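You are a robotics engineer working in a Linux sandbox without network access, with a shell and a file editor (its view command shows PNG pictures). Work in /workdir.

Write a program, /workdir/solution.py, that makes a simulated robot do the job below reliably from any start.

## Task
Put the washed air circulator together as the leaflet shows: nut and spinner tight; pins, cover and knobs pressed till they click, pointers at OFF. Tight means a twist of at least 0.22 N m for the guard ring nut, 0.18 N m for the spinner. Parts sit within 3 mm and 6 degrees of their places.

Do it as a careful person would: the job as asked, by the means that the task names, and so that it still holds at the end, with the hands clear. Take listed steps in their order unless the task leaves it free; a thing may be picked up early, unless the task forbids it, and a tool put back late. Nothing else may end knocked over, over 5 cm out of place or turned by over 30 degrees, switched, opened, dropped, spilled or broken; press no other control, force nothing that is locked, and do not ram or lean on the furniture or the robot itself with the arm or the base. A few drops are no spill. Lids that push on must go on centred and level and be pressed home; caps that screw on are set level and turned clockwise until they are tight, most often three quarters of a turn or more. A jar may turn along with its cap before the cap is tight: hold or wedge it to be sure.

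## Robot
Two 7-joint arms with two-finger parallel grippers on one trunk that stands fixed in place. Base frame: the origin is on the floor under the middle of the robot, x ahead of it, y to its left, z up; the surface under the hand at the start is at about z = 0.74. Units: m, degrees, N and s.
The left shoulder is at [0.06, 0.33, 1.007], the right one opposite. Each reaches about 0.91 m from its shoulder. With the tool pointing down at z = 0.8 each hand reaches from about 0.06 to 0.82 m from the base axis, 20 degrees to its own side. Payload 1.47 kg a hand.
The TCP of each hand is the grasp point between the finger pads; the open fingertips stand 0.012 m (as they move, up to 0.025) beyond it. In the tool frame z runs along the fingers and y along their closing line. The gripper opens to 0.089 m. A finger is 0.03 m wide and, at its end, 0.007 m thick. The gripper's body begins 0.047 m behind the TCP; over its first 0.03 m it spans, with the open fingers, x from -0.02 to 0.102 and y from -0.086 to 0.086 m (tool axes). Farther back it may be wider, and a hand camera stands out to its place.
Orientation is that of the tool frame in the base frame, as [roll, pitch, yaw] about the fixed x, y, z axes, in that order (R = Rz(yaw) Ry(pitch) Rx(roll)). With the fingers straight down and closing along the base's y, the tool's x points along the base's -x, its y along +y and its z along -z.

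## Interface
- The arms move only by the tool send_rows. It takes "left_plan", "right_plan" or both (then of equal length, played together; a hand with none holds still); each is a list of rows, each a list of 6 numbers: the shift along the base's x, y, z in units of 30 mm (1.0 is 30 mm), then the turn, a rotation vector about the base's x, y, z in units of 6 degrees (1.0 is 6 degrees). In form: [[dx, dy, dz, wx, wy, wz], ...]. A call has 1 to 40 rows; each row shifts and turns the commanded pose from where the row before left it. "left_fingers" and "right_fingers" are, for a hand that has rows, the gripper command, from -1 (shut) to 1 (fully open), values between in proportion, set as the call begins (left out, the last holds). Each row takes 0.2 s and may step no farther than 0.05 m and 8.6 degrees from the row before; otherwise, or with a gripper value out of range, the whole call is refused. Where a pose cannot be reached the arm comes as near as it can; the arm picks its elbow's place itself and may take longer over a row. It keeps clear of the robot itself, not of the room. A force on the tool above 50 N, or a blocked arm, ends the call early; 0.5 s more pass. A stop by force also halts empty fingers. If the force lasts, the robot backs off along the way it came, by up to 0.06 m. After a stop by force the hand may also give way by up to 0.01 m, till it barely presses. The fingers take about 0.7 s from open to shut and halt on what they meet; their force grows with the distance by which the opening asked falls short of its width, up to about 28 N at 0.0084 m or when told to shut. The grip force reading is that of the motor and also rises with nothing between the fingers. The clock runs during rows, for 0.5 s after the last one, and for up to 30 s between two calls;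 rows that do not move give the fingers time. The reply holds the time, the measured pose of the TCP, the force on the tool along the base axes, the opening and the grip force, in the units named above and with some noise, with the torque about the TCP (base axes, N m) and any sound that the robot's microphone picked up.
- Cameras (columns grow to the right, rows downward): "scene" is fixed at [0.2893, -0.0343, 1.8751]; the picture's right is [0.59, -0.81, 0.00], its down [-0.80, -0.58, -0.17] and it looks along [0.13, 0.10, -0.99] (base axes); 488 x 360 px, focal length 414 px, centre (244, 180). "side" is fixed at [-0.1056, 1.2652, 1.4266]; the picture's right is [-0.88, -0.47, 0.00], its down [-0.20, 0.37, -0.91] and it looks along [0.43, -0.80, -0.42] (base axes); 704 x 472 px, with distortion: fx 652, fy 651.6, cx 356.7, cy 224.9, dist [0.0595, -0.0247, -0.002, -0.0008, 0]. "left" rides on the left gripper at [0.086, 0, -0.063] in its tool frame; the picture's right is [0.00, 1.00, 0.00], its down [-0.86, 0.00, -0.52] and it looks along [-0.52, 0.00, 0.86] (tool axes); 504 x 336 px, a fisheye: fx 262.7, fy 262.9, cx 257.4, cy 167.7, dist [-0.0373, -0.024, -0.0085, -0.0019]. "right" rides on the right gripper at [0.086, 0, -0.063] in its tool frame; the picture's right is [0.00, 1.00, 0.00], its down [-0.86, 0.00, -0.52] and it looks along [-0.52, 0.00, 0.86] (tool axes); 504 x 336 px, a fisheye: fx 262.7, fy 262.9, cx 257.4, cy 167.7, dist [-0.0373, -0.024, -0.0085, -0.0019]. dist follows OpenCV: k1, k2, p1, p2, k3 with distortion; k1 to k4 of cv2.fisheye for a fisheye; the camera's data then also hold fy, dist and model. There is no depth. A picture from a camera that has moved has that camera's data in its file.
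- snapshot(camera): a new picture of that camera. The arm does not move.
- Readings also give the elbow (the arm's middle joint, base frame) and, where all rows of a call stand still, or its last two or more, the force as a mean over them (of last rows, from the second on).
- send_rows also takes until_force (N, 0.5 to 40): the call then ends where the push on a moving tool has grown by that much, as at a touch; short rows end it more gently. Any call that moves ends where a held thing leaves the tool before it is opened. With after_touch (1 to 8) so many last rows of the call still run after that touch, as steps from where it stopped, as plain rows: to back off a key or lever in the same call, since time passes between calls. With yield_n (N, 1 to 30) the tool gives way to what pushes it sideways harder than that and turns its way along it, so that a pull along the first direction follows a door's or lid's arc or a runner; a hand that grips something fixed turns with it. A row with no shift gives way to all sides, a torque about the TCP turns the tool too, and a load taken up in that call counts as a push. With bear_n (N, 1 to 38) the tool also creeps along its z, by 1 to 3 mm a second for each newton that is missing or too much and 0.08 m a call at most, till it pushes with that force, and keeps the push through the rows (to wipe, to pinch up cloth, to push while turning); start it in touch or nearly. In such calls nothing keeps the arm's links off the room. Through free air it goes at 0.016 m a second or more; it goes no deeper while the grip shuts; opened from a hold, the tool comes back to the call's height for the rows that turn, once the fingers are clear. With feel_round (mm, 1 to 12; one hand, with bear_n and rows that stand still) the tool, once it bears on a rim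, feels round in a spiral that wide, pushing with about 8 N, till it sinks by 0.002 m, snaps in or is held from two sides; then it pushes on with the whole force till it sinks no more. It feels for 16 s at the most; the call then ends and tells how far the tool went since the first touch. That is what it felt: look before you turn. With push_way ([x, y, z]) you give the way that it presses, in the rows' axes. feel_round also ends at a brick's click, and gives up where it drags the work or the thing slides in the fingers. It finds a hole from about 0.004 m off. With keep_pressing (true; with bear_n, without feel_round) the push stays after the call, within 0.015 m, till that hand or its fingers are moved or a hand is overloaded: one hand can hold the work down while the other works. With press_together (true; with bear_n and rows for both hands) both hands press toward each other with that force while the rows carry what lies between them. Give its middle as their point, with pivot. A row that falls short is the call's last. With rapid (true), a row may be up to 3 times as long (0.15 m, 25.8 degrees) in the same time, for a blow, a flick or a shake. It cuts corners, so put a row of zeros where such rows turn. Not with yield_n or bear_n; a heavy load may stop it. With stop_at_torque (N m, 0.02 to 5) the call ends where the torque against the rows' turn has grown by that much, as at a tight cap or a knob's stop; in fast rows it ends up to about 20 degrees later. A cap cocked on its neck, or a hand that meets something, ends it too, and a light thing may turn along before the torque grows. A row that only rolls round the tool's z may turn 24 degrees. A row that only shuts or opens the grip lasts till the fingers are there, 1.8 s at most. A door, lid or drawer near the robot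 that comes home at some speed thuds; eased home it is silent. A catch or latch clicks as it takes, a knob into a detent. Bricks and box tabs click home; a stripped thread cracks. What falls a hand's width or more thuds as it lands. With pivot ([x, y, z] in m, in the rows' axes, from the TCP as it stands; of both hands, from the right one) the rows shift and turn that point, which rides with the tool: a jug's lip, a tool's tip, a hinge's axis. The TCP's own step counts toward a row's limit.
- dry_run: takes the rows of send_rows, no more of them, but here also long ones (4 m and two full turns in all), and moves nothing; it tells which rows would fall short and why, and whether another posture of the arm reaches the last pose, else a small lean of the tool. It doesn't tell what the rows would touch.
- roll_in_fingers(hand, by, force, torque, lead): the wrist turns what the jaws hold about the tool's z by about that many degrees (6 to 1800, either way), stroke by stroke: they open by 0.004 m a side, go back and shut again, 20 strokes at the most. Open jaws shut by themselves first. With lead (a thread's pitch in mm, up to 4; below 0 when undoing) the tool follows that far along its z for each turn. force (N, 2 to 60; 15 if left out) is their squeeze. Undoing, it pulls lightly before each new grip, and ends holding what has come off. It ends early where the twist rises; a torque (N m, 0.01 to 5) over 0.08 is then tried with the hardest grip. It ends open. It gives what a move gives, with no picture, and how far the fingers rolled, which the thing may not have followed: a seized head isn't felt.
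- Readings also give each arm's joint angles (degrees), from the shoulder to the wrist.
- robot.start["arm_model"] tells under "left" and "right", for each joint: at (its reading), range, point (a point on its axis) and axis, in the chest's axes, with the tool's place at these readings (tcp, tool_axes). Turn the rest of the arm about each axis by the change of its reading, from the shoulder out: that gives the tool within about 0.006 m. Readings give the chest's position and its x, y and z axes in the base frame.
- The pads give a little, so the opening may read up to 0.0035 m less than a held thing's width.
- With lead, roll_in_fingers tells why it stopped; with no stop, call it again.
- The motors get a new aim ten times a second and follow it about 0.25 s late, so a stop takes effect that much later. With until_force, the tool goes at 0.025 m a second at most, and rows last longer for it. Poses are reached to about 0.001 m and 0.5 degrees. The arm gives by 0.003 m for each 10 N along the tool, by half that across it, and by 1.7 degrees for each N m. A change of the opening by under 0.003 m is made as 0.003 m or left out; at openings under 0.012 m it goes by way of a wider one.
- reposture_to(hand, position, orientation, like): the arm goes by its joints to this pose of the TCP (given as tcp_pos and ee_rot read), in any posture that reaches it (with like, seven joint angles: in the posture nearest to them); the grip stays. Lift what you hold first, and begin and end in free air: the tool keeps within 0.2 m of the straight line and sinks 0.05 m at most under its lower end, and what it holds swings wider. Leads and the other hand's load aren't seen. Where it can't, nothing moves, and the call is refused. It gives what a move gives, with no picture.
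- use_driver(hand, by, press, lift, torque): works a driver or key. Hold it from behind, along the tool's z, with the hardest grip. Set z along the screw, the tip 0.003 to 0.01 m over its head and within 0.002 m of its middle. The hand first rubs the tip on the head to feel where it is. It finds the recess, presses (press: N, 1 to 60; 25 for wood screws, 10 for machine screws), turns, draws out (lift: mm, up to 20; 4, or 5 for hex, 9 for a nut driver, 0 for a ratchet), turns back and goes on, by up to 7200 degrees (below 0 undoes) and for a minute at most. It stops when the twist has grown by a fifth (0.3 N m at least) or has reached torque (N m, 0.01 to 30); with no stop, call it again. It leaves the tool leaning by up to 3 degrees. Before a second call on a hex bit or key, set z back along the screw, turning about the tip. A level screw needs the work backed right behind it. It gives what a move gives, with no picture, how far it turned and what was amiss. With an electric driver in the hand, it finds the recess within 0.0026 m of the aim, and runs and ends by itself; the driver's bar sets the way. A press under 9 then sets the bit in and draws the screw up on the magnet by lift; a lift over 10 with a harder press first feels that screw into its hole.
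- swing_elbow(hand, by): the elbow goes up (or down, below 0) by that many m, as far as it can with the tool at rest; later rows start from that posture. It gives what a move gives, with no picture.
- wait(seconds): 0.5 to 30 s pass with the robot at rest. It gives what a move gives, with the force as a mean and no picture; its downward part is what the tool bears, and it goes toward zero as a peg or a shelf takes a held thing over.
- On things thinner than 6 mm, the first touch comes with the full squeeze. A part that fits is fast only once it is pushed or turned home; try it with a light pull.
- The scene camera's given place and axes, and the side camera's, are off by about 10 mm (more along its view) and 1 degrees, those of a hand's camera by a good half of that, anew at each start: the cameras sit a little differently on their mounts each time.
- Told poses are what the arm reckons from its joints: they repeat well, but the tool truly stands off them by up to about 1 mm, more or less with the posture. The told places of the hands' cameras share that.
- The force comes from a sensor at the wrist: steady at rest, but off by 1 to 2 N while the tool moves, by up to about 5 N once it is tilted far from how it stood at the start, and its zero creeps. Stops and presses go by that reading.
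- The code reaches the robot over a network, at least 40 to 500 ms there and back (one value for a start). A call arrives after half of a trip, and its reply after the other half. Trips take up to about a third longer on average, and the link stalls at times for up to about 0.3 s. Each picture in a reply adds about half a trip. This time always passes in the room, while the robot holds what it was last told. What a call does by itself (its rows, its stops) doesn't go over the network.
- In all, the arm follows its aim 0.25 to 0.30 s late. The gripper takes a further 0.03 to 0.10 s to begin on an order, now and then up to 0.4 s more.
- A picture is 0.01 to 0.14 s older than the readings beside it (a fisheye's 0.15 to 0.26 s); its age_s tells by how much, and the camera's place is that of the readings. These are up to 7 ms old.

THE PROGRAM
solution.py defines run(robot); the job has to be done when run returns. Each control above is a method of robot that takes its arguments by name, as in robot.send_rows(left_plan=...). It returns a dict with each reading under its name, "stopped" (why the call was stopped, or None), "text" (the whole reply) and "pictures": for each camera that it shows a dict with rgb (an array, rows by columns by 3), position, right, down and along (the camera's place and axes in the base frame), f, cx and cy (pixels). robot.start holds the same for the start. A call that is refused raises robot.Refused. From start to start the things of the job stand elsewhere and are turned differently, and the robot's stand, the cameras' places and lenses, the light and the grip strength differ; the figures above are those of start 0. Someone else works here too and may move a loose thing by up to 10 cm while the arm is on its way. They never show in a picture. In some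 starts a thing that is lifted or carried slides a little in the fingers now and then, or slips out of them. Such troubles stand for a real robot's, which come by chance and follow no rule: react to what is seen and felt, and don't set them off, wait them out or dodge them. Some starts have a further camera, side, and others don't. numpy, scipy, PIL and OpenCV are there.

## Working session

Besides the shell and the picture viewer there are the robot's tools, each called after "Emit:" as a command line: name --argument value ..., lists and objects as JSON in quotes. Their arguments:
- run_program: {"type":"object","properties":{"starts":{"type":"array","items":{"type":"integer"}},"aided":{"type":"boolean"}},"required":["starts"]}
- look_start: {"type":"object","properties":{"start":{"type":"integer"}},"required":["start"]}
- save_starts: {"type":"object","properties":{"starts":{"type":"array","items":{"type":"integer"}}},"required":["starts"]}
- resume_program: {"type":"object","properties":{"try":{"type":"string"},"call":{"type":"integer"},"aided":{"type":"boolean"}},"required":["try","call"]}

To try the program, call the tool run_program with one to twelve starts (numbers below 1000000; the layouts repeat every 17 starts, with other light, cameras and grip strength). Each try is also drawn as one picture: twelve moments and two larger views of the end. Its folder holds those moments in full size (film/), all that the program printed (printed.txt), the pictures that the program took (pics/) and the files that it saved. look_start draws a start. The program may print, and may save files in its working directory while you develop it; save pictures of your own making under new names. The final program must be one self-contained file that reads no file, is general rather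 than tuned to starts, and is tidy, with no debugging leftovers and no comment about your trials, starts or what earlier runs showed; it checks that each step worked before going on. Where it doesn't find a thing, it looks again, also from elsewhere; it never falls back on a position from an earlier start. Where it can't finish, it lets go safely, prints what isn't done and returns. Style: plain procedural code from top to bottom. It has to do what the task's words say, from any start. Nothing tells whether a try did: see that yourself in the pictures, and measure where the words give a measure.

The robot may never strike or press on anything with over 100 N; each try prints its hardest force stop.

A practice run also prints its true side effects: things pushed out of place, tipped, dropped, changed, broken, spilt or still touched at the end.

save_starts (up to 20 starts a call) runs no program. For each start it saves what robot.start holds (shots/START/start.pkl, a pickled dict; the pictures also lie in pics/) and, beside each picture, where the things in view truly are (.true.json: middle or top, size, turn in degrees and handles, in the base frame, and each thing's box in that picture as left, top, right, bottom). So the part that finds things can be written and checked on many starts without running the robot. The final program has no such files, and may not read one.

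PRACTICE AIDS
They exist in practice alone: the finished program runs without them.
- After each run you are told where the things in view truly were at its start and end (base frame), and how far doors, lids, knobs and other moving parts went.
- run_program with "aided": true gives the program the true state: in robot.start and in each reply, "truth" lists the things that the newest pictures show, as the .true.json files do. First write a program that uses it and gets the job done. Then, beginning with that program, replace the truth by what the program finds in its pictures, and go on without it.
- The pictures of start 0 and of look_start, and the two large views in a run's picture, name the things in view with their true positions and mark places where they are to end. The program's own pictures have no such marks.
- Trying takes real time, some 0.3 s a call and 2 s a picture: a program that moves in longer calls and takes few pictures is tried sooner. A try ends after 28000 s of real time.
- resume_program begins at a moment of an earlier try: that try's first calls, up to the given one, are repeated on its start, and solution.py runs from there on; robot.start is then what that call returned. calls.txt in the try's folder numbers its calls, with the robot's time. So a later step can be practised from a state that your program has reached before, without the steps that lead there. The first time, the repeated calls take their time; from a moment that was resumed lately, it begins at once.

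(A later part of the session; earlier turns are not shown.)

View /tmp/a.png

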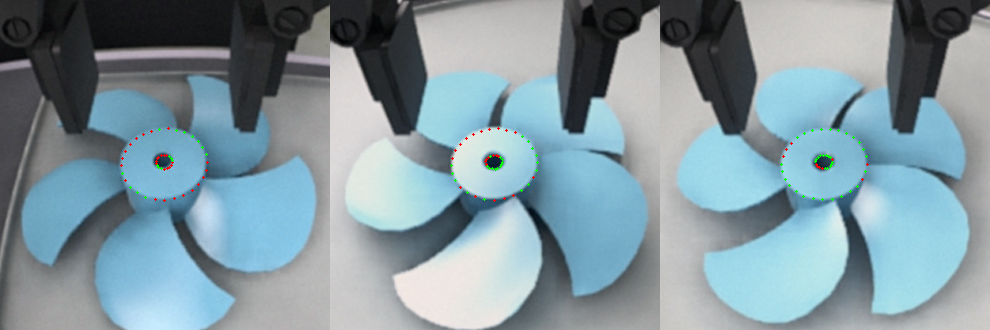

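```bash
cd /workdir; wc -l src/*.py; cat src/a_base.py src/b_arm.py src/c_room.py
```

```text
  110 src/a_base.py
  111 src/b_arm.py
   60 src/c_room.py
  145 src/d_move.py
   70 src/e_see.py
  130 src/f_fit.py
   57 src/g_find.py
  171 src/h_survey.py
  315 src/i_handle.py
  151 src/j_pins.py
  196 src/k_job.py
 1516 total
"""Assembles the air circulator in the order of its leaflet.

Units are m, degrees and N. A part's frame has its origin under its axis and z up as
it is fitted. A tool pose is (x, y, z, side, lean): `side` is the compass direction of
the hand's camera, `lean` swings the fingers from straight down toward that side.
"""
import cv2
import numpy as np
from scipy.optimize import differential_evolution, least_squares
from scipy.spatial.transform import Rotation

HANDS = ('left', 'right')
SIDE = {'left': 1, 'right': -1}
TABLE, TRAY_FLOOR = 0.740, 0.744
WIDE = 0.0888
UP = np.array([0.0, 0.0, 1.0])

# Places on the body, on a guard and on the tray that has the pins' sockets.
AXIS, PEG = (0, 0), (-0.0315, 0)
STEMS = [(-0.105, 0.045), (-0.105, -0.045)]
LUGS = [(-0.098, 0), (0.049, -0.0849), (0.049, 0.0849)]
SOCKETS = [(-0.12, -0.02), (-0.12, -0.065), (-0.12, -0.11)]

link = {}       # the robot, its last readings, the clicks heard, the hand at work, the step's setbacks and the bench's frame
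aim = {}        # hand -> commanded tool frame
mount = {}      # hand -> shift and turn of its camera from where it is said to be
held = {}       # hand -> (name, frame of the part in the tool frame)
where = {}      # name -> frame of a thing as last seen
fixed = set()   # the body and the parts that sit on it
fast = set()    # the parts that have clicked home or are tight
turns = {}      # name -> degrees by which a threaded part has been turned on


class Setback(Exception):
    """A step did not work and has to be begun again."""


# ---------------------------------------------------------------- frames

def upright(x=0.0, y=0.0, z=0.0, yaw=0.0):
    c, s = np.cos(np.radians(yaw)), np.sin(np.radians(yaw))
    return np.array([[c, -s, 0, x], [s, c, 0, y], [0, 0, 1, z], [0, 0, 0, 1.0]])


def nudge(step):
    """The frame for a shift (m) and a rotation vector (rad)."""
    frame = np.eye(4)
    frame[:3, :3], frame[:3, 3] = Rotation.from_rotvec(step[3:]).as_matrix(), step[:3]
    return frame


def tool_frame(pose):
    pose = np.asarray(pose, float)
    side, lean = np.radians(pose[..., 3]), np.radians(pose[..., 4])
    c, s, cl, sl, zero = np.cos(side), np.sin(side), np.cos(lean), np.sin(lean), 0 * side
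    rows = [[c * cl, s, c * sl, pose[..., 0]], [s * cl, -c, s * sl, pose[..., 1]],
            [sl, zero, -cl, pose[..., 2]], [zero, zero, zero, zero + 1]]
    return np.moveaxis(np.array(rows), (0, 1), (-2, -1))


def tool_pose(frame):
    side = np.degrees(np.arctan2(frame[..., 0, 1], -frame[..., 1, 1]))
    lean = np.degrees(np.arctan2(frame[..., 2, 0], -frame[..., 2, 2]))
    return np.concatenate([frame[..., :3, 3], side[..., None], lean[..., None]], -1)


def apply(frame, points):
    return np.asarray(points, float) @ np.swapaxes(frame[..., :3, :3], -1, -2) + (
        frame[:3, 3] if frame.ndim == 2 else frame[..., None, :3, 3])


def inverse(frame):
    return np.linalg.inv(frame)


def raised(frame, height):
    return upright(z=height) @ frame


def wrap(angle):
    return (angle + 180) % 360 - 180


def heading(vector):
    return np.degrees(np.arctan2(vector[..., 1], vector[..., 0]))


def toward(angle):
    angle = np.radians(angle)
    return np.stack([np.cos(angle), np.sin(angle), 0 * angle], -1)


def length(vector):
    return np.linalg.norm(vector, axis=-1)


def dot(first, second):
    return (first * second).sum(-1)


def kind(name):
    return name.rstrip(' 0123456789')


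def forget(name):
    where.pop(name, None)
    turns.pop(name, None)
    fixed.discard(name)


# ---------------------------------------------------------------- the arms

UPPER_ARM, FOREARM, WRIST_OFFSET, HAND_LENGTH = 0.2977, 0.3511, 0.076, 0.247
UPPER_ARM_BEND, FOREARM_BEND = 10.15, 12.75
STRETCH = 0.636
PARKED = {'left': (0.38, 0.50, 1.0, 25, 5), 'right': (0.23, -0.33, 1.0, 0, 5)}
CAMERA = np.array([[0, -0.8559, -0.5172, 0.0862], [1, 0, 0, 0], [0, -0.5172, 0.8559, -0.063], [0, 0, 0, 1]])


def other(hand):
    return HANDS[hand == 'left']


def shoulder(hand):
    start = link['robot'].start
    return np.add(start['chest position'], start['arm_model'][hand]['point'][0])


def bearing(hand, point):
    return heading(np.asarray(point)[..., :3] - shoulder(hand))


def posture(hand, frames):
    """The wrist's distance from the shoulder and the joint angles that reach tool frames with the elbow up."""
    rolls = np.arange(-180, 180, 3.0)
    along = frames[..., None, :3, 2]
    out = apply(frames, toward(rolls)) - frames[..., None, :3, 3]
    wrist = frames[..., None, :3, 3] - HAND_LENGTH * along - WRIST_OFFSET * out - shoulder(hand)
    span, ahead, hinge = length(wrist), toward(heading(wrist)), np.cross(out, along)
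    rise, level = np.arcsin(wrist[..., 2] / span), np.cross(UP, ahead)
    lower, upper = (np.arccos(np.clip((span ** 2 + a ** 2 - b ** 2) / (2 * span * a), -1, 1))
                    for a, b in ((FOREARM, UPPER_ARM), (UPPER_ARM, FOREARM)))
    slope = rise - lower - np.radians(FOREARM_BEND)
    forearm = np.cos(slope)[..., None] * ahead + np.sin(slope)[..., None] * UP
    twist = np.degrees(np.arctan2(dot(np.cross(level, hinge), forearm), dot(level, hinge)))
    pitch = 90 - np.degrees(rise + upper) - UPPER_ARM_BEND
    sign = -SIDE[hand]
    joints = [sign * heading(wrist), pitch, 0 * span, 90 - np.degrees(slope) - pitch, sign * twist,
              np.degrees(np.arctan2(dot(out, -forearm), -dot(along, forearm))) % 360 - 180, -sign * (rolls + 0 * span)]
    best = np.argmin(abs(dot(hinge, forearm)) * 400 + abs(twist), -1)[..., None]
    span, *joints = (np.take_along_axis(values, best, -1)[..., 0] for values in [span] + joints)
    return span, np.stack(joints, -1)


def reckon(hand, joints):
    """The tool frames that rows of joint angles give."""
    start = link['robot'].start
    model, frames = start['arm_model'][hand], upright(*start['chest position'])
    for at, point, axis, angles in zip(model['at'], model['point'], model['axis'], joints.T):
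        turn = np.array([nudge(np.r_[point, np.radians(angle - at) * np.array(axis)]) for angle in angles])
        frames = frames @ turn @ inverse(upright(*point))
    return frames @ np.vstack([np.c_[np.transpose(model['tool_axes']), model['tcp']], [0, 0, 0, 1]])


def wall_gap(hand, joints):
    """How much nearer the elbow may come to the wall on the right."""
    swing, pitch, twist = np.radians(np.moveaxis(joints[..., :3], -1, 0))
    straight, bent = UPPER_ARM * toward(UPPER_ARM_BEND)[:2]
    out = straight * np.sin(pitch) + bent * np.cos(twist) * np.cos(pitch)
    return shoulder(hand)[1] + out * np.sin(swing) + bent * np.sin(twist) * np.cos(swing) - link['bench'][1, 3] + 0.497


def lock(hand, frames, joints):
    """How wildly the wrist rolls at a small move, as it does when it is nearly straight and the tool points out of the arm's plane."""
    skew = dot(frames[..., :3, 2], toward(90 - SIDE[hand] * joints[..., 0]))
    return np.degrees(abs(skew)) / (7 + (joints[..., 5] + 6) ** 2 / 50)


def strain(hand, frames):
    """How awkward tool frames are for the arm; from 1 on they are out of bounds."""
    span, joints = posture(hand, frames)
    return np.max([(span - 0.56) / (STRETCH - 0.56), (0.30 - span) / 0.10, 1 - wall_gap(hand, joints) / 0.016,
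                   abs(joints[..., 4]) / 60, (abs(joints[..., 6]) - 70) / 72, lock(hand, frames, joints),
                   (0.26 - length(frames[..., :2, 3] - PARKED[other(hand)][:2])) / 0.02, 0 * span], 0)


def within_reach(hand, poses):
    """The poses, shifted toward the shoulder if they are too far, and away from it if the elbow would meet the wall."""
    poses = np.array(poses, float)
    for _ in range(5):
        span, joints = posture(hand, tool_frame(poses))
        shift = np.clip(-4 * wall_gap(hand, joints), 0, 0.04) * (joints[..., 0] > 0) - np.maximum(span - STRETCH, 0)
        poses[..., :3] += shift[..., None] * toward(bearing(hand, poses))
    return poses


def fingertip(opening):
    """How far the fingertips stand beyond the TCP."""
    return np.sqrt(0.055 ** 2 - (opening / 2 - 0.009) ** 2) - 0.0297


def finger_points(opening, step):
    """Points on the outside of both fingers, in the tool frame."""
    across = np.linspace(-0.015, 0.015, round(0.03 / step) + 1)
    points = [(x, y, 0) for x in across for y in (0, 0.0035)]
    for back in np.arange(0, min(10 * step, 0.046), step):
        points += [(x, 0.007 + 0.41 * back, -back) for x in across] + [(x, 0, -back) for x in (-0.015, 0.015)]
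    points = np.add(points, [0, opening / 2, fingertip(opening)])
    return np.vstack([points, points * [1, -1, 1]])


def hand_points(opening, step):
    """Points on the fingers and, with some room to spare, on the gripper, its camera and the wrist."""
    across = np.linspace(-1, 1, 9) * (0.063 + 0.3 * opening)
    points = [(x, y, -0.043) for x in (-0.023, 0.023) for y in across]
    points += [(x, y, z) for x in (-0.023, 0.023) for y in across[[0, 2, 6, 8]] for z in (-0.06, -0.078)]
    points += [(x, y, z) for x, z in ((0.045, -0.07), (0.07, -0.06), (0.106, -0.045), (0.117, -0.085)) for y in (-0.022, 0, 0.022)]
    points += [0.053 * toward(a) - back * UP for a in range(0, 360, 45) for back in (0.095, 0.14, 0.19, 0.24, 0.29)]
    return np.vstack([finger_points(opening, step), points])


# ---------------------------------------------------------------- what is in the way

def block(radius, top, bottom=0.0, middle=AXIS, hollow=-1.0, sizes=(0, 0)):
    """An upright cylinder or tube; with sizes, its round corners are drawn apart into a box."""
    return radius, top, bottom, middle, hollow, sizes


BULK = {
    'knob': [block(0.0135, 0.017)], 'nut': [block(0.025, 0.014)], 'spinner': [block(0.015, 0.018)],
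    'cover': [block(0.021, 0.018)], 'socket': [block(0.011, 0.016)],
    'pin': [block(0.007, 0.027, 0.013), block(0.003, 0.013)],
    'impeller': [block(0.019, 0.026), block(0.04, 0.013), block(0.076, 0.024, hollow=0.04)],
    'rear guard': [block(0.06, 0.004), block(0.076, 0.014, hollow=0.06), block(0.09, 0.041, hollow=0.078),
                   block(0.005, 0.041, 0.03, (0.105, 0), sizes=(0.012, 0.025))] + [block(0.01, 0.041, 0.03, lug) for lug in LUGS],
    'front guard': [block(0.09, 0.012), block(0.083, 0.024), block(0.074, 0.033), block(0.06, 0.040), block(0.021, 0.054)]
    + [block(0.01, 0.009, middle=lug) for lug in LUGS],
    'body': [block(0.03, 0.026, middle=(-0.025, 0), sizes=(0.085, 0.055)), block(0.04, 0.1), block(0.016, 0.118), block(0.005, 0.161),
             block(0.005, 0.09, sizes=(0.015, 0.055))],
    'tray': [block(0.015, 0.012, hollow=0.011, sizes=(0.14, 0.15)), block(0.015, 0, -0.01, sizes=(0.14, 0.15))],
}


def clearance(points, skip=(), from_above=False):
    """Distance of points from the table, the things on it, the leaflet and the wall.

    From above, the room under the assembly's overhang does not count as free.
    """
    local = apply(inverse(link['bench']), points)
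    gaps = [0.82 * (0.135 - local[..., 0]) + 0.57 * local[..., 2], local[..., 1] + 0.60, local[..., 2] + 0.004]
    for name in set(where) - set(skip):
        local = apply(inverse(where[name]), points)
        for radius, top, bottom, middle, hollow, sizes in BULK[kind(name)]:
            out = length(np.maximum(abs(local[..., :2] - middle) - sizes, 0))
            under = bottom - local[..., 2] - (from_above and name in fixed)
            gaps.append(np.max([out - radius, hollow - out, local[..., 2] - top, under], 0))
        gaps = [np.min(gaps, 0)]
    return np.min(gaps, 0)


def outline(name):
    """Points round a part, in its own frame."""
    return np.vstack([np.r_[middle, height] + radius * toward(np.arange(0, 360, 30.0))
                      for radius, top, bottom, middle, _, _ in BULK[kind(name)] for height in (bottom, top)])


def room(hand, frames, opening=None):
    """The least clearance of the hand and its load in each of the tool frames."""
    points, skip = hand_points(opening or float(reading(hand, 'opening')), 0.015), ()
    if hand in held:
        name, grip = held[hand]
        points, skip = np.vstack([points, apply(grip, outline(name))]), (name,)
    return clearance(apply(frames, points), skip, True).min(-1)


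def floor(point):
    """The height of the table or the tray under a point."""
    inside = [(abs(apply(inverse(frame), point)[:2]) < (0.155, 0.165)).all() for name, frame in where.items() if kind(name) == 'tray']
    return TRAY_FLOOR if any(inside) else TABLE
```

```bash
cd /workdir; cat src/d_move.py src/e_see.py
```

```text
# ---------------------------------------------------------------- moving

def note(reply):
    link['reply'] = reply
    link['clicks'] = link.get('clicks', 0) + ('snap' in str(reply.get('heard')))
    return reply


def reading(hand, what):
    return np.array(link['reply'][f'{hand}_{what}'], float)


def tool(hand):
    """The measured tool frame."""
    turn = Rotation.from_euler('xyz', reading(hand, 'ee_rot'), degrees=True).as_rotvec()
    return nudge(np.r_[reading(hand, 'tcp_pos'), turn])


def follow(hand, frames, **options):
    """Sends the hand through the frames, a row each unless they are far apart. Returns why it was stopped, if it was."""
    rows = []
    for last, frame in zip([aim[hand], *frames], frames):
        turn = Rotation.from_matrix(frame[:3, :3] @ last[:3, :3].T).as_rotvec(degrees=True)
        count = int(length((frame - last)[:3, 3]) / 0.045) + 1
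        rows += [(np.r_[(frame - last)[:3, 3] / 0.03, turn / 6] / count).tolist()] * count
    for first in range(0, len(rows), 40):
        reply = note(link['robot'].send_rows(**{hand + '_plan': rows[first:first + 40]}, **options))
        if reply['stopped'] or any('out of reach' in key for key in reply):
            aim[hand] = tool(hand)
            return reply['stopped'] or 'out of reach'
    aim[hand] = frames[-1]
    return None


def glide(hand, goal, step=0.02, turn=6, rest=0, **options):
    """Moves the tool to a frame in a straight line."""
    start = aim[hand]
    shift = (goal - start)[:3, 3]
    rotation = Rotation.from_matrix(goal[:3, :3] @ start[:3, :3].T).as_rotvec()
    count = int(max(length(shift) / step, np.degrees(length(rotation)) / turn)) + 1
    frames = []
    for share in np.arange(1, count + 1) / count:
        frames.append(nudge(np.r_[start[:3, 3] + share * shift, share * rotation]))
        frames[-1][:3, :3] = frames[-1][:3, :3] @ start[:3, :3]
    return follow(hand, frames + [goal] * rest, **options)


def fingers(hand, opening):
    follow(hand, [aim[hand]], **{hand + '_fingers': float(np.clip(2 * opening / WIDE - 1, -1, 1))})
    return float(reading(hand, 'opening'))


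def route(hand, start, goal, height):
    """Three legs of poses from start to goal: up, round the shoulder at no less than the height, and down."""
    ends = np.array([start, goal])
    bearings = bearing(hand, ends)
    ends[:, 3] = wrap(ends[:, 3] - bearings)
    ends[:, 0], ends[:, 1] = length((ends[:, :3] - shoulder(hand))[:, :2]), bearings
    corners = ends[[0, 0, 1, 1]]
    corners[1:3, 2] = np.maximum(corners[1:3, 2], height)
    legs = []
    for a, b in zip(corners, corners[1:]):
        out, swing, rise, turn, lean = b - a
        count = max(length([out, np.radians(swing) * max(a[0], b[0]), rise]) / 0.025, np.hypot(turn + swing, lean) / 6.5)
        leg = np.linspace(a, b, int(count) + 2)[1:]
        leg[:, 3] += leg[:, 1]
        leg[:, :2] = (shoulder(hand) + leg[:, :1] * toward(leg[:, 1]))[:, :2]
        legs.append(within_reach(hand, leg))
    return legs


def reposture(hand, frame, joints, halvings=0):
    """Takes the tool to a frame by the arm's joints. A way that tips the load too far to be allowed is gone in stages."""
    angles = Rotation.from_matrix(frame[:3, :3]).as_euler('xyz', degrees=True)
    try:
        note(link['robot'].reposture_to(hand=hand, position=frame[:3, 3].tolist(), orientation=angles.tolist(), like=joints.tolist()))
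    except link['robot'].Refused:
        if not halvings:
            raise
        middle = (reading(hand, 'joint angles') + joints) / 2
        return reposture(hand, reckon(hand, middle[None])[0], middle, halvings - 1) or reposture(hand, frame, joints, halvings - 1)
    aim[hand] = tool(hand)
    return link['reply']['stopped']


def short_cut(hand, frame, least):
    """Whether the joints can run straight to a tool frame, with that much room round the hand and the elbow off the wall."""
    now, then = reading(hand, 'joint angles'), posture(hand, frame)[1]
    joints = np.linspace(now, then, int(abs(then - now).max() / 5) + 3)
    gaps, frames = wall_gap(hand, joints), reckon(hand, joints)
    return (gaps.min() > min(gaps[0], gaps[-1], 0) - 0.002 and frames[:, 2, 3].min() > frames[[0, -1], 2, 3].min() - 0.04
            and room(hand, frames).min() > least)


def swing_over(hand, frames, least):
    """Takes the tool along frames by the joints, as the elbow wanders off in rows. Returns why it was stopped, if it was."""
    stop = None
    while len(frames) and not stop:
        count, start = next((count for count in range(len(frames), 1, -1) if short_cut(hand, frames[count - 1], least)), 1), aim[hand]
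        try:
            stop = reposture(hand, frames[count - 1], posture(hand, frames[count - 1])[1], 2 * (count > 1 and hand in held))
        except link['robot'].Refused:
            stop = follow(hand, frames[:count]) if aim[hand] is start else glide(hand, frames[count - 1])
        frames = frames[count:]
    return stop


def climb(hand, frames, least):
    """Takes the tool straight up or down along frames: in rows, but by the joints where the wrist would flip over."""
    if lock(hand, frames, posture(hand, frames)[1]).max() > 0.6:
        return swing_over(hand, frames, least) or follow(hand, frames[[-1, -1]])
    return follow(hand, [*frames, frames[-1]])


def travel(hand, goal):
    """Takes the hand and its load to a tool frame, about as low as clears everything on the way."""
    start, end = tool_pose(aim[hand]), tool_pose(goal)
    stretch = length((end - start)[:3]) / 0.05 + abs(wrap(end[3] - start[3])) / 30 + abs(end[4] - start[4]) / 10
    least = max(min(0.025, *(room(hand, np.array([aim[hand], goal])) - 0.002)), 0.02 * min(stretch, 1))
    for height in np.arange(min(start[2], end[2]), 1.12, 0.01):
        up, across, down = (tool_frame(leg) for leg in route(hand, start, end, height))
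        if room(hand, across).min() >= least + 0.008 * (stretch > 1):
            break
    if stretch > 1 or abs(reading(hand, 'joint angles')[2]) > 20:
        stop = height > start[2] and climb(hand, up, least - 0.004) and link['reply']['stopped']
        stop = stop or swing_over(hand, across, least - 0.004) or climb(hand, down, least - 0.004)
    else:
        stop = follow(hand, [*up, up[-1], *across, across[-1], *down, down[-1]])
    if stop:
        raise Setback(f'the {hand} arm was stopped on its way: {stop}')


def park(hand):
    """Takes the hand up and out to its own side."""
    spot = tool_frame(PARKED[hand])
    if length((aim[hand] - spot)[:3, 3]) > 0.01:
        travel(hand, spot)


def call_on(hand):
    """Makes room for a hand."""
    park(other(hand))
    link['hand'] = hand


# ---------------------------------------------------------------- cameras

def view_of(hand, picture):
    turn = Rotation.from_matrix(np.stack([picture['right'], picture['down'], picture['along']], 1))
    rgb = picture['rgb'].astype(np.float32)
    lit = rgb[rgb.min(-1) > 40]
    rgb /= np.median(lit / lit.mean(-1, keepdims=True), 0)
    told = nudge(np.r_[picture['position'], turn.as_rotvec()])
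    return dict(picture, rgb=rgb, hand=hand, told=told, tool=told @ inverse(CAMERA), opening=float(reading(hand, 'opening')))


def snap(hand):
    return view_of(hand, link['robot'].snapshot(camera=hand)['pictures'][hand])


def look(hand, point, distance, turn=0, lean=25):
    """A picture of a point from about that distance, turn from the arm's bearing and lean."""
    options = []
    for share in (1, 0.6, 0.2):
        for extra in (0, 0.03, 0.06, 0.1):
            for more in (0, -8, 8, -16, 16, -26, 26, -36, 36, -50):
                frame = tool_frame([0, 0, 0, bearing(hand, point) + share * turn, np.clip(lean + more, -25, 66)])
                options.append(upright(*(point - apply(frame @ CAMERA, (distance + extra) * UP))) @ frame)
    options = np.array(options)
    travel(hand, options[np.argmin(np.maximum(strain(hand, options), 0.85) + 10 * (room(hand, options, WIDE) < 0.02))])
    if reading(hand, 'opening') < WIDE - 0.005:
        fingers(hand, WIDE)
    return snap(hand)


def eye(view):
    return view['told'] @ nudge(mount[view['hand']])


def project(view, points):
    """Fisheye pixels of points that are given in the camera's frame."""
    radius = length(points[..., :2]) + 1e-12
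    angle = np.minimum(np.arctan2(radius, points[..., 2]), 1.25)
    bent = angle * np.polyval(np.r_[view['dist'][::-1], 1], angle ** 2)
    return points[..., :2] * (bent / radius)[..., None] * [view['f'], view['fy']] + [view['cx'], view['cy']]


def in_sight(view, points):
    """Which points lie in the picture and not behind the gripper."""
    pixels = project(view, apply(inverse(eye(view)), points))
    seen = (pixels > 5).all(-1) & (pixels < np.array(view['rgb'].shape[1::-1]) - 6).all(-1)
    seen &= length(pixels - [view['cx'], view['cy']]) < 0.92 * view['f']
    origin = (inverse(view['tool']) @ eye(view))[:3, 3]
    rays = apply(inverse(view['tool']), points) - origin + 1e-9
    tip, half = fingertip(view['opening']), view['opening'] / 2
    boxes = [((-0.016, half - 0.0008, -0.1), (0.016, half + 0.008, tip + 0.001)),
             ((-0.016, half, -0.1), (0.016, half + 0.016, tip - 0.006)),
             ((-0.018, half - 0.006, -0.1), (0.018, half + 0.03, tip - 0.034)),
             ((-0.03, 0, -0.1), (0.03, 0.08, -0.04))]
    for box in boxes:
        for mirror in ([1, 1, 1], [1, -1, 1]):
            ends = (np.multiply(box, mirror) - origin) / rays[..., None, :]
            seen &= ends.min(-2).max(-1) > np.minimum(ends.max(-2).min(-1), 1)
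    return seen


def sample(view, pixels):
    pixels = pixels.astype(np.float32)
    return cv2.remap(view['rgb'], pixels[..., 0], pixels[..., 1], cv2.INTER_CUBIC)


def colours(view, points):
    return sample(view, project(view, apply(inverse(eye(view)), points)))
```

```bash
cd /workdir; cat src/f_fit.py src/g_find.py src/h_survey.py
```

```text
# ---------------------------------------------------------------- shapes and how they are fitted to pictures

# Weights on red, green and blue that tell a part from what lies round it.
LIGHT, DARK, BLUE, ORANGE, RED = (0.33, 0.33, 0.33), (-0.33, -0.33, -0.33), (-1, 0, 1), (1, 0, -1), (1, -0.5, -0.5)
BLACK = (0.4, 0, -1.1)

# Cylinders (tint, middle, radius, bottom, top) show their outline and hide what is behind them.
POSTS = {
    'body': [(DARK, AXIS, 0.0155, 0.100, 0.118), (None, AXIS, 0.040, 0.05, 0.100), (None, AXIS, 0.005, 0.1, 0.161),
             (RED, PEG, 0.0017, 0.100, 0.107), (None, (0, 0.047), 0.015, 0.026, 0.09), (None, (0, -0.047), 0.015, 0.026, 0.09)],
    'knob': [(BLUE, AXIS, 0.0133, 0.001, 0.016)],
    'nut': [(BLACK, AXIS, 0.0252, 0.0005, 0.014)],
    'spinner': [(ORANGE, AXIS, 0.0147, 0.001, 0.017)],
    'cover': [(BLUE, AXIS, 0.0207, 0.008, 0.0157), (BLUE, AXIS, 0.014, 0, 0.008)],
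    'pin': [(ORANGE, AXIS, 0.0068, 0.013, 0.0262), (ORANGE, AXIS, 0.0025, 0.0008, 0.013)],
}
# Circles (tint inside, middle, radius, height, half): half is 1 for the near, -1 for the far one, 0 for both.
RIM = [(BLUE, AXIS, 0.0892, 0.0405, -1)] + [ring for lug in LUGS for ring in ((DARK, lug, 0.003, 0.040, 0), (BLUE, lug, 0.0095, 0.040, -1))]
RINGS = {
    'body': [(LIGHT, AXIS, 0.040, 0.100, -1)],
    'nut': [(DARK, AXIS, 0.0164, 0.014, -1), (LIGHT, AXIS, 0.025, 0.014, 1)],
    'socket': [(LIGHT, AXIS, 0.011, 0.016, 0), (DARK, AXIS, 0.0033, 0.016, 0)],
    'impeller': [(DARK, AXIS, 0.0037, 0.026, 0), (LIGHT, AXIS, 0.019, 0.026, 0)],
    'rear guard': [(BLUE, AXIS, 0.040, 0.003, 0), (ORANGE, AXIS, 0.0166, 0.0027, 0), (RED, PEG, 0.0053, 0.003, 0),
                   *RIM],
    'rim': RIM,
    'front guard': [(LIGHT, AXIS, 0.021, 0.054, 0), (DARK, AXIS, 0.0142, 0.0535, 0), (LIGHT, AXIS, 0.0893, 0.005, 1)]
    + [(DARK, lug, 0.003, 0.009, 0) for lug in LUGS] + [(LIGHT, lug, 0.0095, 0.009, -1) for lug in LUGS],
}
# Rounded boxes (tint, middle, half sizes, corner radius, height, half).
PLATES = {'body': [(LIGHT, (-0.025, 0), (0.114, 0.084), 0.029, 0.025, -1)],
          'tray': [(LIGHT, AXIS, (0.155, 0.165), 0.015, 0.011, -1)],
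          'pointer': [(LIGHT, (-0.0076, 0), (0.0055, 0.0013), 0.0013, 0.0174, 0)]}


def crosses(points, origin, post, reach):
    """Whether rays from the origin through the points meet a cylinder within `reach` times their length."""
    _, middle, radius, bottom, top = post
    rays, start = points - origin + 1e-9, origin[:2] - middle
    ends = (np.array([bottom + 2e-4, top - 2e-4]) - origin[2]) / rays[:, 2:]
    first, last = ends.min(1), np.minimum(ends.max(1), reach)
    nearest = np.clip(-(rays[:, :2] @ start) / (rays[:, :2] ** 2).sum(1), first, last)
    return (first < last) & (length(start + nearest[:, None] * rays[:, :2]) < radius - 2e-4)


def edges(shape, origin):
    """The edge points of a shape that show from the origin, with their tangents, outward normals and tints."""
    found = []

    def rim(tint, middle, radius, height, half, sizes=(0, 0)):
        normals = toward(np.linspace(0, 360, int(16 + radius * 700), endpoint=False) + 3)
        points = np.r_[middle, height] + radius * normals + np.sign(normals) * np.r_[sizes, 0]
        for axis in np.flatnonzero(sizes[::-1]):
            for normal in (np.eye(3)[axis], -np.eye(3)[axis]):
                run = np.linspace(-1, 1, 14)[:, None] * np.eye(3)[1 - axis] * sizes[1 - axis]
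                points = np.r_[points, np.r_[middle, height] + normal * (sizes[axis] + radius) + run]
                normals = np.r_[normals, normal + 0 * run]
        keep = half * ((origin - points) * normals).sum(1) >= 0
        found.append((points[keep], np.cross(UP, normals[keep]), normals[keep], tint))

    for ring in RINGS.get(shape, []):
        rim(*ring)
    for tint, middle, sizes, radius, height, half in PLATES.get(shape, []):
        rim(tint, middle, radius, height, half, np.subtract(sizes, radius))
    posts = POSTS.get(shape, [])
    for tint, middle, radius, bottom, top in (post for post in posts if post[0]):
        rim(tint, middle, radius, top, np.sign(top - origin[2]))
        rim(tint, middle, radius, bottom, np.sign(origin[2] - bottom))
        spread = np.degrees(np.arccos(min(radius / length(origin[:2] - middle), 1)))
        normals = toward(heading(origin[:2] - middle) + np.repeat([-spread, spread], 5))
        heights = np.tile(np.linspace(bottom, top, 7)[1:-1], 2)
        found.append((np.r_[middle, 0] + radius * normals + heights[:, None] * UP, UP + 0 * normals, normals, tint))
    points, tangents, normals = (np.vstack([edge[i] for edge in found]) for i in range(3))
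    tints = np.vstack([np.tile(edge[3], (len(edge[0]), 1)) for edge in found])
    keep = np.ones(len(points), bool)
    for post in posts:
        keep &= ~crosses(points, origin, post, 1 if shape in RINGS else 9)
    return points[keep], tangents[keep], normals[keep], tints[keep]


def match(view, name, frame, window):
    """Looks across each edge point for the picture's edge: points, their edges' pixels and normals, and how many were sought."""
    to_camera = inverse(eye(view)) @ frame
    points, tangents, normals, tints = edges(kind(name), inverse(to_camera)[:3, 3])
    pixels, ahead, outside = (project(view, apply(to_camera, points + 1e-4 * way)) for way in (0, tangents, normals))
    along = (ahead - pixels) / (length(ahead - pixels)[:, None] + 1e-12)
    across = along[:, ::-1] * [1, -1]
    across *= np.sign(((outside - pixels) * across).sum(1))[:, None]
    steps = np.arange(-window - 1, window + 1.1, 0.5)
    lines = pixels[:, None] + steps[:, None] * across[:, None]
    profile = sum((sample(view, lines + k * along[:, None]) * tints[:, None]).sum(-1) for k in (-1, 0, 1)) / 3
    fall = profile[:, :-2] - profile[:, 2:]
    peak = np.argmax(fall[:, 1:-1] * np.exp(-0.5 * (steps[2:-2] / window) ** 2), 1)
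    before, top, after = (fall[np.arange(len(peak)), peak + k] for k in range(3))
    offset = steps[peak + 2] + 0.5 * np.clip(0.5 * (before - after) / np.minimum(before - 2 * top + after, -1e-6), -1, 1)
    seen = in_sight(view, apply(frame, points))
    good = seen & (top > 3)
    return points[good], (pixels + offset[:, None] * across)[good], across[good], seen.sum()


LOOSE, FLAT, SLIDE = (0.02, 0.02, 0.01, 0.02, 0.02, 0.2), (0.02, 0.02, 0, 0, 0, 0.2), (0.02, 0.02, 0, 0, 0, 0)


def fit(name, frame, views, play=SLIDE, windows=(8, 5, 3, 2), about=None, calibrate=False):
    """Moves a thing's frame onto its edges in the views, within its play along and about the axes of `about`.

    With calibrate, the camera's mount is fitted too. Returns the frame and the share of its edges that agree.
    """
    hand, about = views[0]['hand'], frame if about is None else about
    local = inverse(about) @ frame
    play = np.r_[play, np.array([0.01] * 3 + [0.02] * 3) * calibrate]
    values = np.r_[np.zeros(6), mount[hand]]
    free = play > 0

    def misfit(chosen):
        values[free] = chosen
        gaps = []
        for view, (points, pixels, across, _) in zip(views, matches):
            to_camera = inverse(view['told'] @ nudge(values[6:])) @ about @ nudge(values[:6]) @ local
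            gaps.append(dot(project(view, apply(to_camera, points)) - pixels, across))
        return np.concatenate(gaps + [chosen / play[free]])

    for window in windows:
        matches = [match(view, name, about @ nudge(values[:6]) @ local, window) for view in views]
        result = least_squares(misfit, values[free], loss='cauchy', f_scale=max(0.35, window / 6), x_scale=play[free], max_nfev=10)
        gaps = misfit(result.x)[:-free.sum()]
        mount[hand] = values[6:].copy()
    return about @ nudge(values[:6]) @ local, (abs(gaps) < 0.8).sum() / max(sum(found[3] for found in matches), 12)


# ---------------------------------------------------------------- finding things in a picture

CYAN = (-1, 1, 0)
# Pairs of circles (tint, middle, height, inner radius, outer radius) between which a thing stands out.
MARKS = {
    'body': [(DARK, AXIS, 0.109, 0.008, 0.030)] * 2 + [(LIGHT, (x, y), 0.025, 0.018, 0.042) for x in (-0.11, 0.06) for y in (-0.055, 0.055)],
    'tray': [(LIGHT, (x, y), 0.008, 0.014, 0.036) for x in (-0.13, 0.13) for y in (-0.14, 0.14)],
    'knob': [(BLUE, AXIS, 0.009, 0.010, 0.020)],
    'cover': [(BLUE, AXIS, 0.012, 0.018, 0.027)],
    'spinner': [(ORANGE, AXIS, 0.009, 0.012, 0.021)],
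    'pin': [(ORANGE, AXIS, 0.007, 0.005, 0.013)],
    'nut': [(DARK, AXIS, 0.008, 0.020, 0.031), (DARK, AXIS, 0.008, 0.020, 0.004)],
    'impeller': [(CYAN, AXIS, 0.026, 0.013, 0.086), (CYAN, AXIS, 0.015, 0.06, 0.086), (LIGHT, AXIS, 0.026, 0.01, 0.001)],
    'rear guard': [(BLUE, AXIS, 0.003, 0.022, 0.011), (BLUE, AXIS, 0.038, 0.086, 0.1)],
    'front guard': [(LIGHT, AXIS, 0.054, 0.018, 0.008), (LIGHT, AXIS, 0.007, 0.086, 0.097)],
}
# What tells a thing's turn: (tint, radius, height, where it lies in the thing's frame).
POINTERS = {'knob': (LIGHT, 0.008, 0.0174, [180]), 'rear guard': (RED, 0.0315, 0.003, [180]),
            'front guard': (LIGHT, 0.104, 0.009, [180, -60, 60]), 'pin': (ORANGE, 0.015, 0.007, [180])}


def shade(view, points, tint):
    return np.log(np.maximum(colours(view, points), 0) + 8) @ np.array(tint, np.float32)


def spots(view, shape, around, reach, step=0.003):
    """Frames near `around` at which a thing stands out in the view, the likeliest first, with their scores."""
    across = np.arange(-reach, reach + 1e-9, step)
    grid = np.stack(np.meshgrid(across, across, [0]), -1)[:, :, 0]
    ring = toward(np.arange(0, 360, 30.0))
    score = np.zeros(grid.shape[:2], np.float32)
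    for tint, middle, height, inner, outer in MARKS[shape]:
        middles = apply(around, grid + np.r_[middle, height])
        within, without = (shade(view, (middles[:, :, None] + r * ring).reshape(len(grid), -1, 3), tint) for r in (inner, outer))
        if not sum(tint):
            without = np.maximum(without, 0)
        contrast = np.tanh((within - without) / 0.5).reshape(score.shape + (-1,)).mean(-1)
        score += contrast * in_sight(view, middles) / len(MARKS[shape])
    smooth = cv2.GaussianBlur(score, (0, 0), 0.7)
    peaks = (smooth == cv2.dilate(smooth, np.ones((5, 5)))) & (score > 0.15)
    order = np.argsort(-score[peaks])
    return [(around @ upright(*at), value) for at, value in zip(grid[peaks][order], score[peaks][order])]


def turned(view, shape, frame):
    """The frame, turned about its axis to where the thing's pointer is seen."""
    if shape not in POINTERS:
        return frame
    tint, radius, height, angles = POINTERS[shape]
    turns = np.arange(-180, 180.0) / len(angles)
    points = apply(frame, radius * toward(turns[:, None] + angles) + height * UP)
    values, seen = shade(view, points, tint), in_sight(view, points)
    values = np.where(seen, values, np.median(values)).mean(1)
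    weights = np.maximum(values - (values.max() + np.median(values)) / 2, 0) * (abs(wrap((turns - turns[values.argmax()]) * len(angles))) < 40)
    return frame @ upright(yaw=heading(weights @ toward(turns * len(angles))) / len(angles))


# ---------------------------------------------------------------- looking the table over

PARTS = ['rear guard', 'front guard', 'impeller', 'cover', 'spinner', 'knob 1', 'knob 2', 'nut', 'pin 1', 'pin 2', 'pin 3']
HEAD = 0.020 * UP


def on_body(x=0.0, y=0.0, z=0.0):
    return where['body'] @ upright(x, y, z)


def on_bench(x=0.0, y=0.0, z=0.0):
    return link['bench'] @ upright(x, y, z)


def half(frame):
    """The hand on whose half of the table a frame lies."""
    return HANDS[int(apply(inverse(link['bench']), frame[:3, 3])[1] < 0)]


def best_spot(shape, views, around, reach, play):
    """Where on the table a large thing fits best in any of the views, and the share of its edges that agree."""
    fits = [fit(shape, frame, [view], play, (14, 9, 6, 4, 3, 2)) + (score,)
            for view in views for frame, score in spots(view, shape, around, reach, 0.005)[:8]]
    frame, share, _ = max(fits, key=lambda found: found[1] + found[2], default=(around, 0, 0))
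    return upright(*frame[:2, 3], TABLE, heading(frame[:3, 0])), share


def find_body():
    """Finds the body from where the hands stand, or else from a few other places."""
    views = [view_of(hand, link['robot'].start['pictures'][hand]) for hand in HANDS]
    for place in ((0.5, 0.15), (0.6, 0.3), (0.42, 0.25), (0.62, 0.15), None):
        frame, share = best_spot('body', views, upright(0.6, 0.05, TABLE), 0.32, LOOSE)
        if share > 0.65:
            where['body'] = link['bench'] = frame
            return
        if place:
            frame = tool_frame([*place, 1.08, 0, 20])
            reposture('left', frame, posture('left', frame)[1])
            views = [snap('left')]
    raise Setback('the body is not to be seen')


def calibrate(hand):
    """Looks at the body from all round, to learn where it stands and how the hand's camera is mounted."""
    call_on(hand)
    point = on_body(-0.03, 0, 0.06)[:3, 3]
    way = np.sign(reading(hand, 'joint angles')[6]) * SIDE[hand] or 1
    views = [look(hand, point, 0.23, way * turn, lean) for turn, lean in ((125, -5), (65, 25), (0, 45), (0, 10), (-65, 25), (-125, -5))]
    frame = best_spot('body', views[3:4], where['body'], 0.12, LOOSE)[0]
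    frame, share = fit('body', frame, views, FLAT, (20, 14, 9, 6, 4, 3, 2, 2), calibrate=True)
    if share < 0.5:
        mount[hand] = np.zeros(6)
        raise Setback(f'the {hand} camera does not agree with the shape of the body')
    where['body'] = frame
    if length((frame - link['bench'])[:3, 3]) < 0.03:
        link['bench'] = frame


def lying(frame, tilt=0):
    """The frame of a pin whose head lies at the origin of an upright frame, with its stem along -x and raised by the tilt."""
    return frame @ nudge([0.007, 0, 0, 0, np.radians(90 + tilt), 0]) @ upright(-0.007, 0, -0.027)


def stands(frame):
    return frame[2, 2] > 0.8


def hidden(view, shape, frame):
    """Whether a part at this frame would be inside or behind a known thing, the leaflet or the wall."""
    middle = apply(frame, BULK[shape][0][1] * 0.75 * UP)
    way = eye(view)[:3, 3] - middle
    line = middle + np.arange(0, 0.3, 0.006)[:, None] * way / length(way)
    skip = [name for name in where if kind(name) in ('tray', 'socket')]
    return clearance(np.vstack([line, np.r_[middle[:2], TRAY_FLOOR + 0.002]]), skip).min() < 0.001


def refit(name, frame, views, windows=(6, 4, 3, 2)):
    """Fits a thing that rests on the table or a tray."""
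    if 'guard' in name:
        return max((fit(name, frame @ upright(yaw=yaw), views, FLAT, windows) for yaw in (0, 4, -4, 8, -8, 12, -12)), key=lambda found: found[1])
    if stands(frame):
        return fit(name, frame, views, SLIDE, windows)
    return fit(name, frame, views, (0.01, 0.01, 0, 0, 0, 0.3), windows, upright(*apply(frame, HEAD)))


def read_pointer(frame, view):
    """A knob's frame from its white pointer, and the share of the pointer's edges that agree."""
    return fit('pointer', turned(view, 'knob', frame), [view], (0.004, 0.004, 0, 0, 0, 0.3), (5, 3, 2, 2))


def sightings(shape, views, around):
    """Where loose things of a shape show in the views, the surest first."""
    found = []
    for view in views:
        spotted = [frame for frame, score in spots(view, shape, around, 0.24) if score > 0.45 and apply(inverse(link['bench']), frame[:3, 3])[0] > -0.22]
        for frame in [frame for frame in spotted[:40] if not hidden(view, shape, frame)][:6]:
            ray = frame[:3, 3] - eye(view)[:3, 3]
            frame = turned(view, shape, upright(*(ray * (floor(frame[:3, 3]) - frame[2, 3]) / ray[2])) @ frame)
            found.append(refit(shape, lying(frame) if shape == 'pin' else frame, [view]) + (view,))
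        if shape == 'pin':
            found += [refit(shape, raised(frame, 0.003), [view], (2, 2)) + (view,) for name, frame in where.items() if kind(name) == 'socket']
    return sorted((sighting for sighting in found if sighting[1] > 0.45), key=lambda sighting: -sighting[1])


def survey(hand, variant=0):
    """Looks over the hand's half of the table and notes where the loose parts lie."""
    call_on(hand)
    side, turn = SIDE[hand], (0, 35, -35)[variant % 3]
    points = [on_bench(-0.07, side * y, 0.01)[:3, 3] for y in ((0.30,) if hand == 'left' and not variant else (0.17, 0.36))]
    views = [look(hand, point, 0.30, turn, 25) for point in points]
    around, tray = on_bench(-0.02, side * 0.25), f'tray {HANDS.index(hand)}'
    frame, share = best_spot('tray', views, around, 0.12, FLAT)
    if share > 0.4:
        where[tray] = fit('tray', frame, views, FLAT, (3, 2))[0]
        for number, at in enumerate(SOCKETS if hand == 'right' else []):
            where[f'socket {number}'] = where[tray] @ upright(*at, 0.004)
    for name in set(PARTS) - fixed:
        if name in where and half(where[name]) == hand:
            del where[name]
    for shape in dict.fromkeys(map(kind, PARTS)):
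        names = [name for name in PARTS if kind(name) == shape and name not in where]
        for frame, _, view in sightings(shape, views, raised(around, 0.004)) if names else []:
            if names and not hidden(view, shape, frame):
                where[names.pop(0)] = frame


def take_stock(hand):
    """The first survey of a half of the table, from another side after each setback."""
    survey(hand, link['setbacks'])
    if hand == 'right' and 'tray 1' not in where:
        raise Setback('the tray with the sockets is not to be seen')


def find(name):
    """Surveys the table until the part shows, unless it sits on the body."""
    if name in fixed:
        return
    hand = half(where[name]) if name in where else 'right'
    for variant in range(6):
        survey(hand, variant // 2)
        if name in where:
            return
        hand = other(hand)
    raise Setback(f'the {kind(name)} is not to be seen')


def two_views(hand, height):
    """Pictures of the assembly from two sides."""
    call_on(hand)
    point = on_body(-0.01, 0, height)[:3, 3]
    way = np.sign(reading(hand, 'joint angles')[6]) * -SIDE[hand] or 1
    return [look(hand, point, 0.22, way * turn, 45) for turn in (45, -45)]


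def locate(hand):
    """Learns anew where the assembly stands, as this arm and its camera reckon it."""
    name = next(name for name in ('front guard', 'rear guard', 'body') if name in fixed)
    views, old = two_views(hand, 0.06 if name == 'body' else 0.13), where[name]
    places = [old] + [frame for frame, _ in spots(views[0], name, old, 0.11, 0.005)[:2]]
    frame, share, enough = old, 0, 0.55 - 0.07 * sum(kind(part) == 'pin' for part in fixed)
    for guess in [place @ upright(yaw=yaw) for place in places for yaw in (0, -6, 6, -12, 12, -18, -24)]:
        if share < 0.55:
            found = fit(name.replace('rear guard', 'rim'), guess, views, (0.02, 0.02, 0.002, 0, 0, 0.2), (12, 8, 5, 3, 2))
            frame, share = found if found[1] > share else (frame, share)
    if share < enough:
        raise Setback(f'the {name} is not where it was')
    change = raised(frame, (old - frame)[2, 3]) @ inverse(old)
    for part in fixed:
        where[part] = change @ where[part]
```

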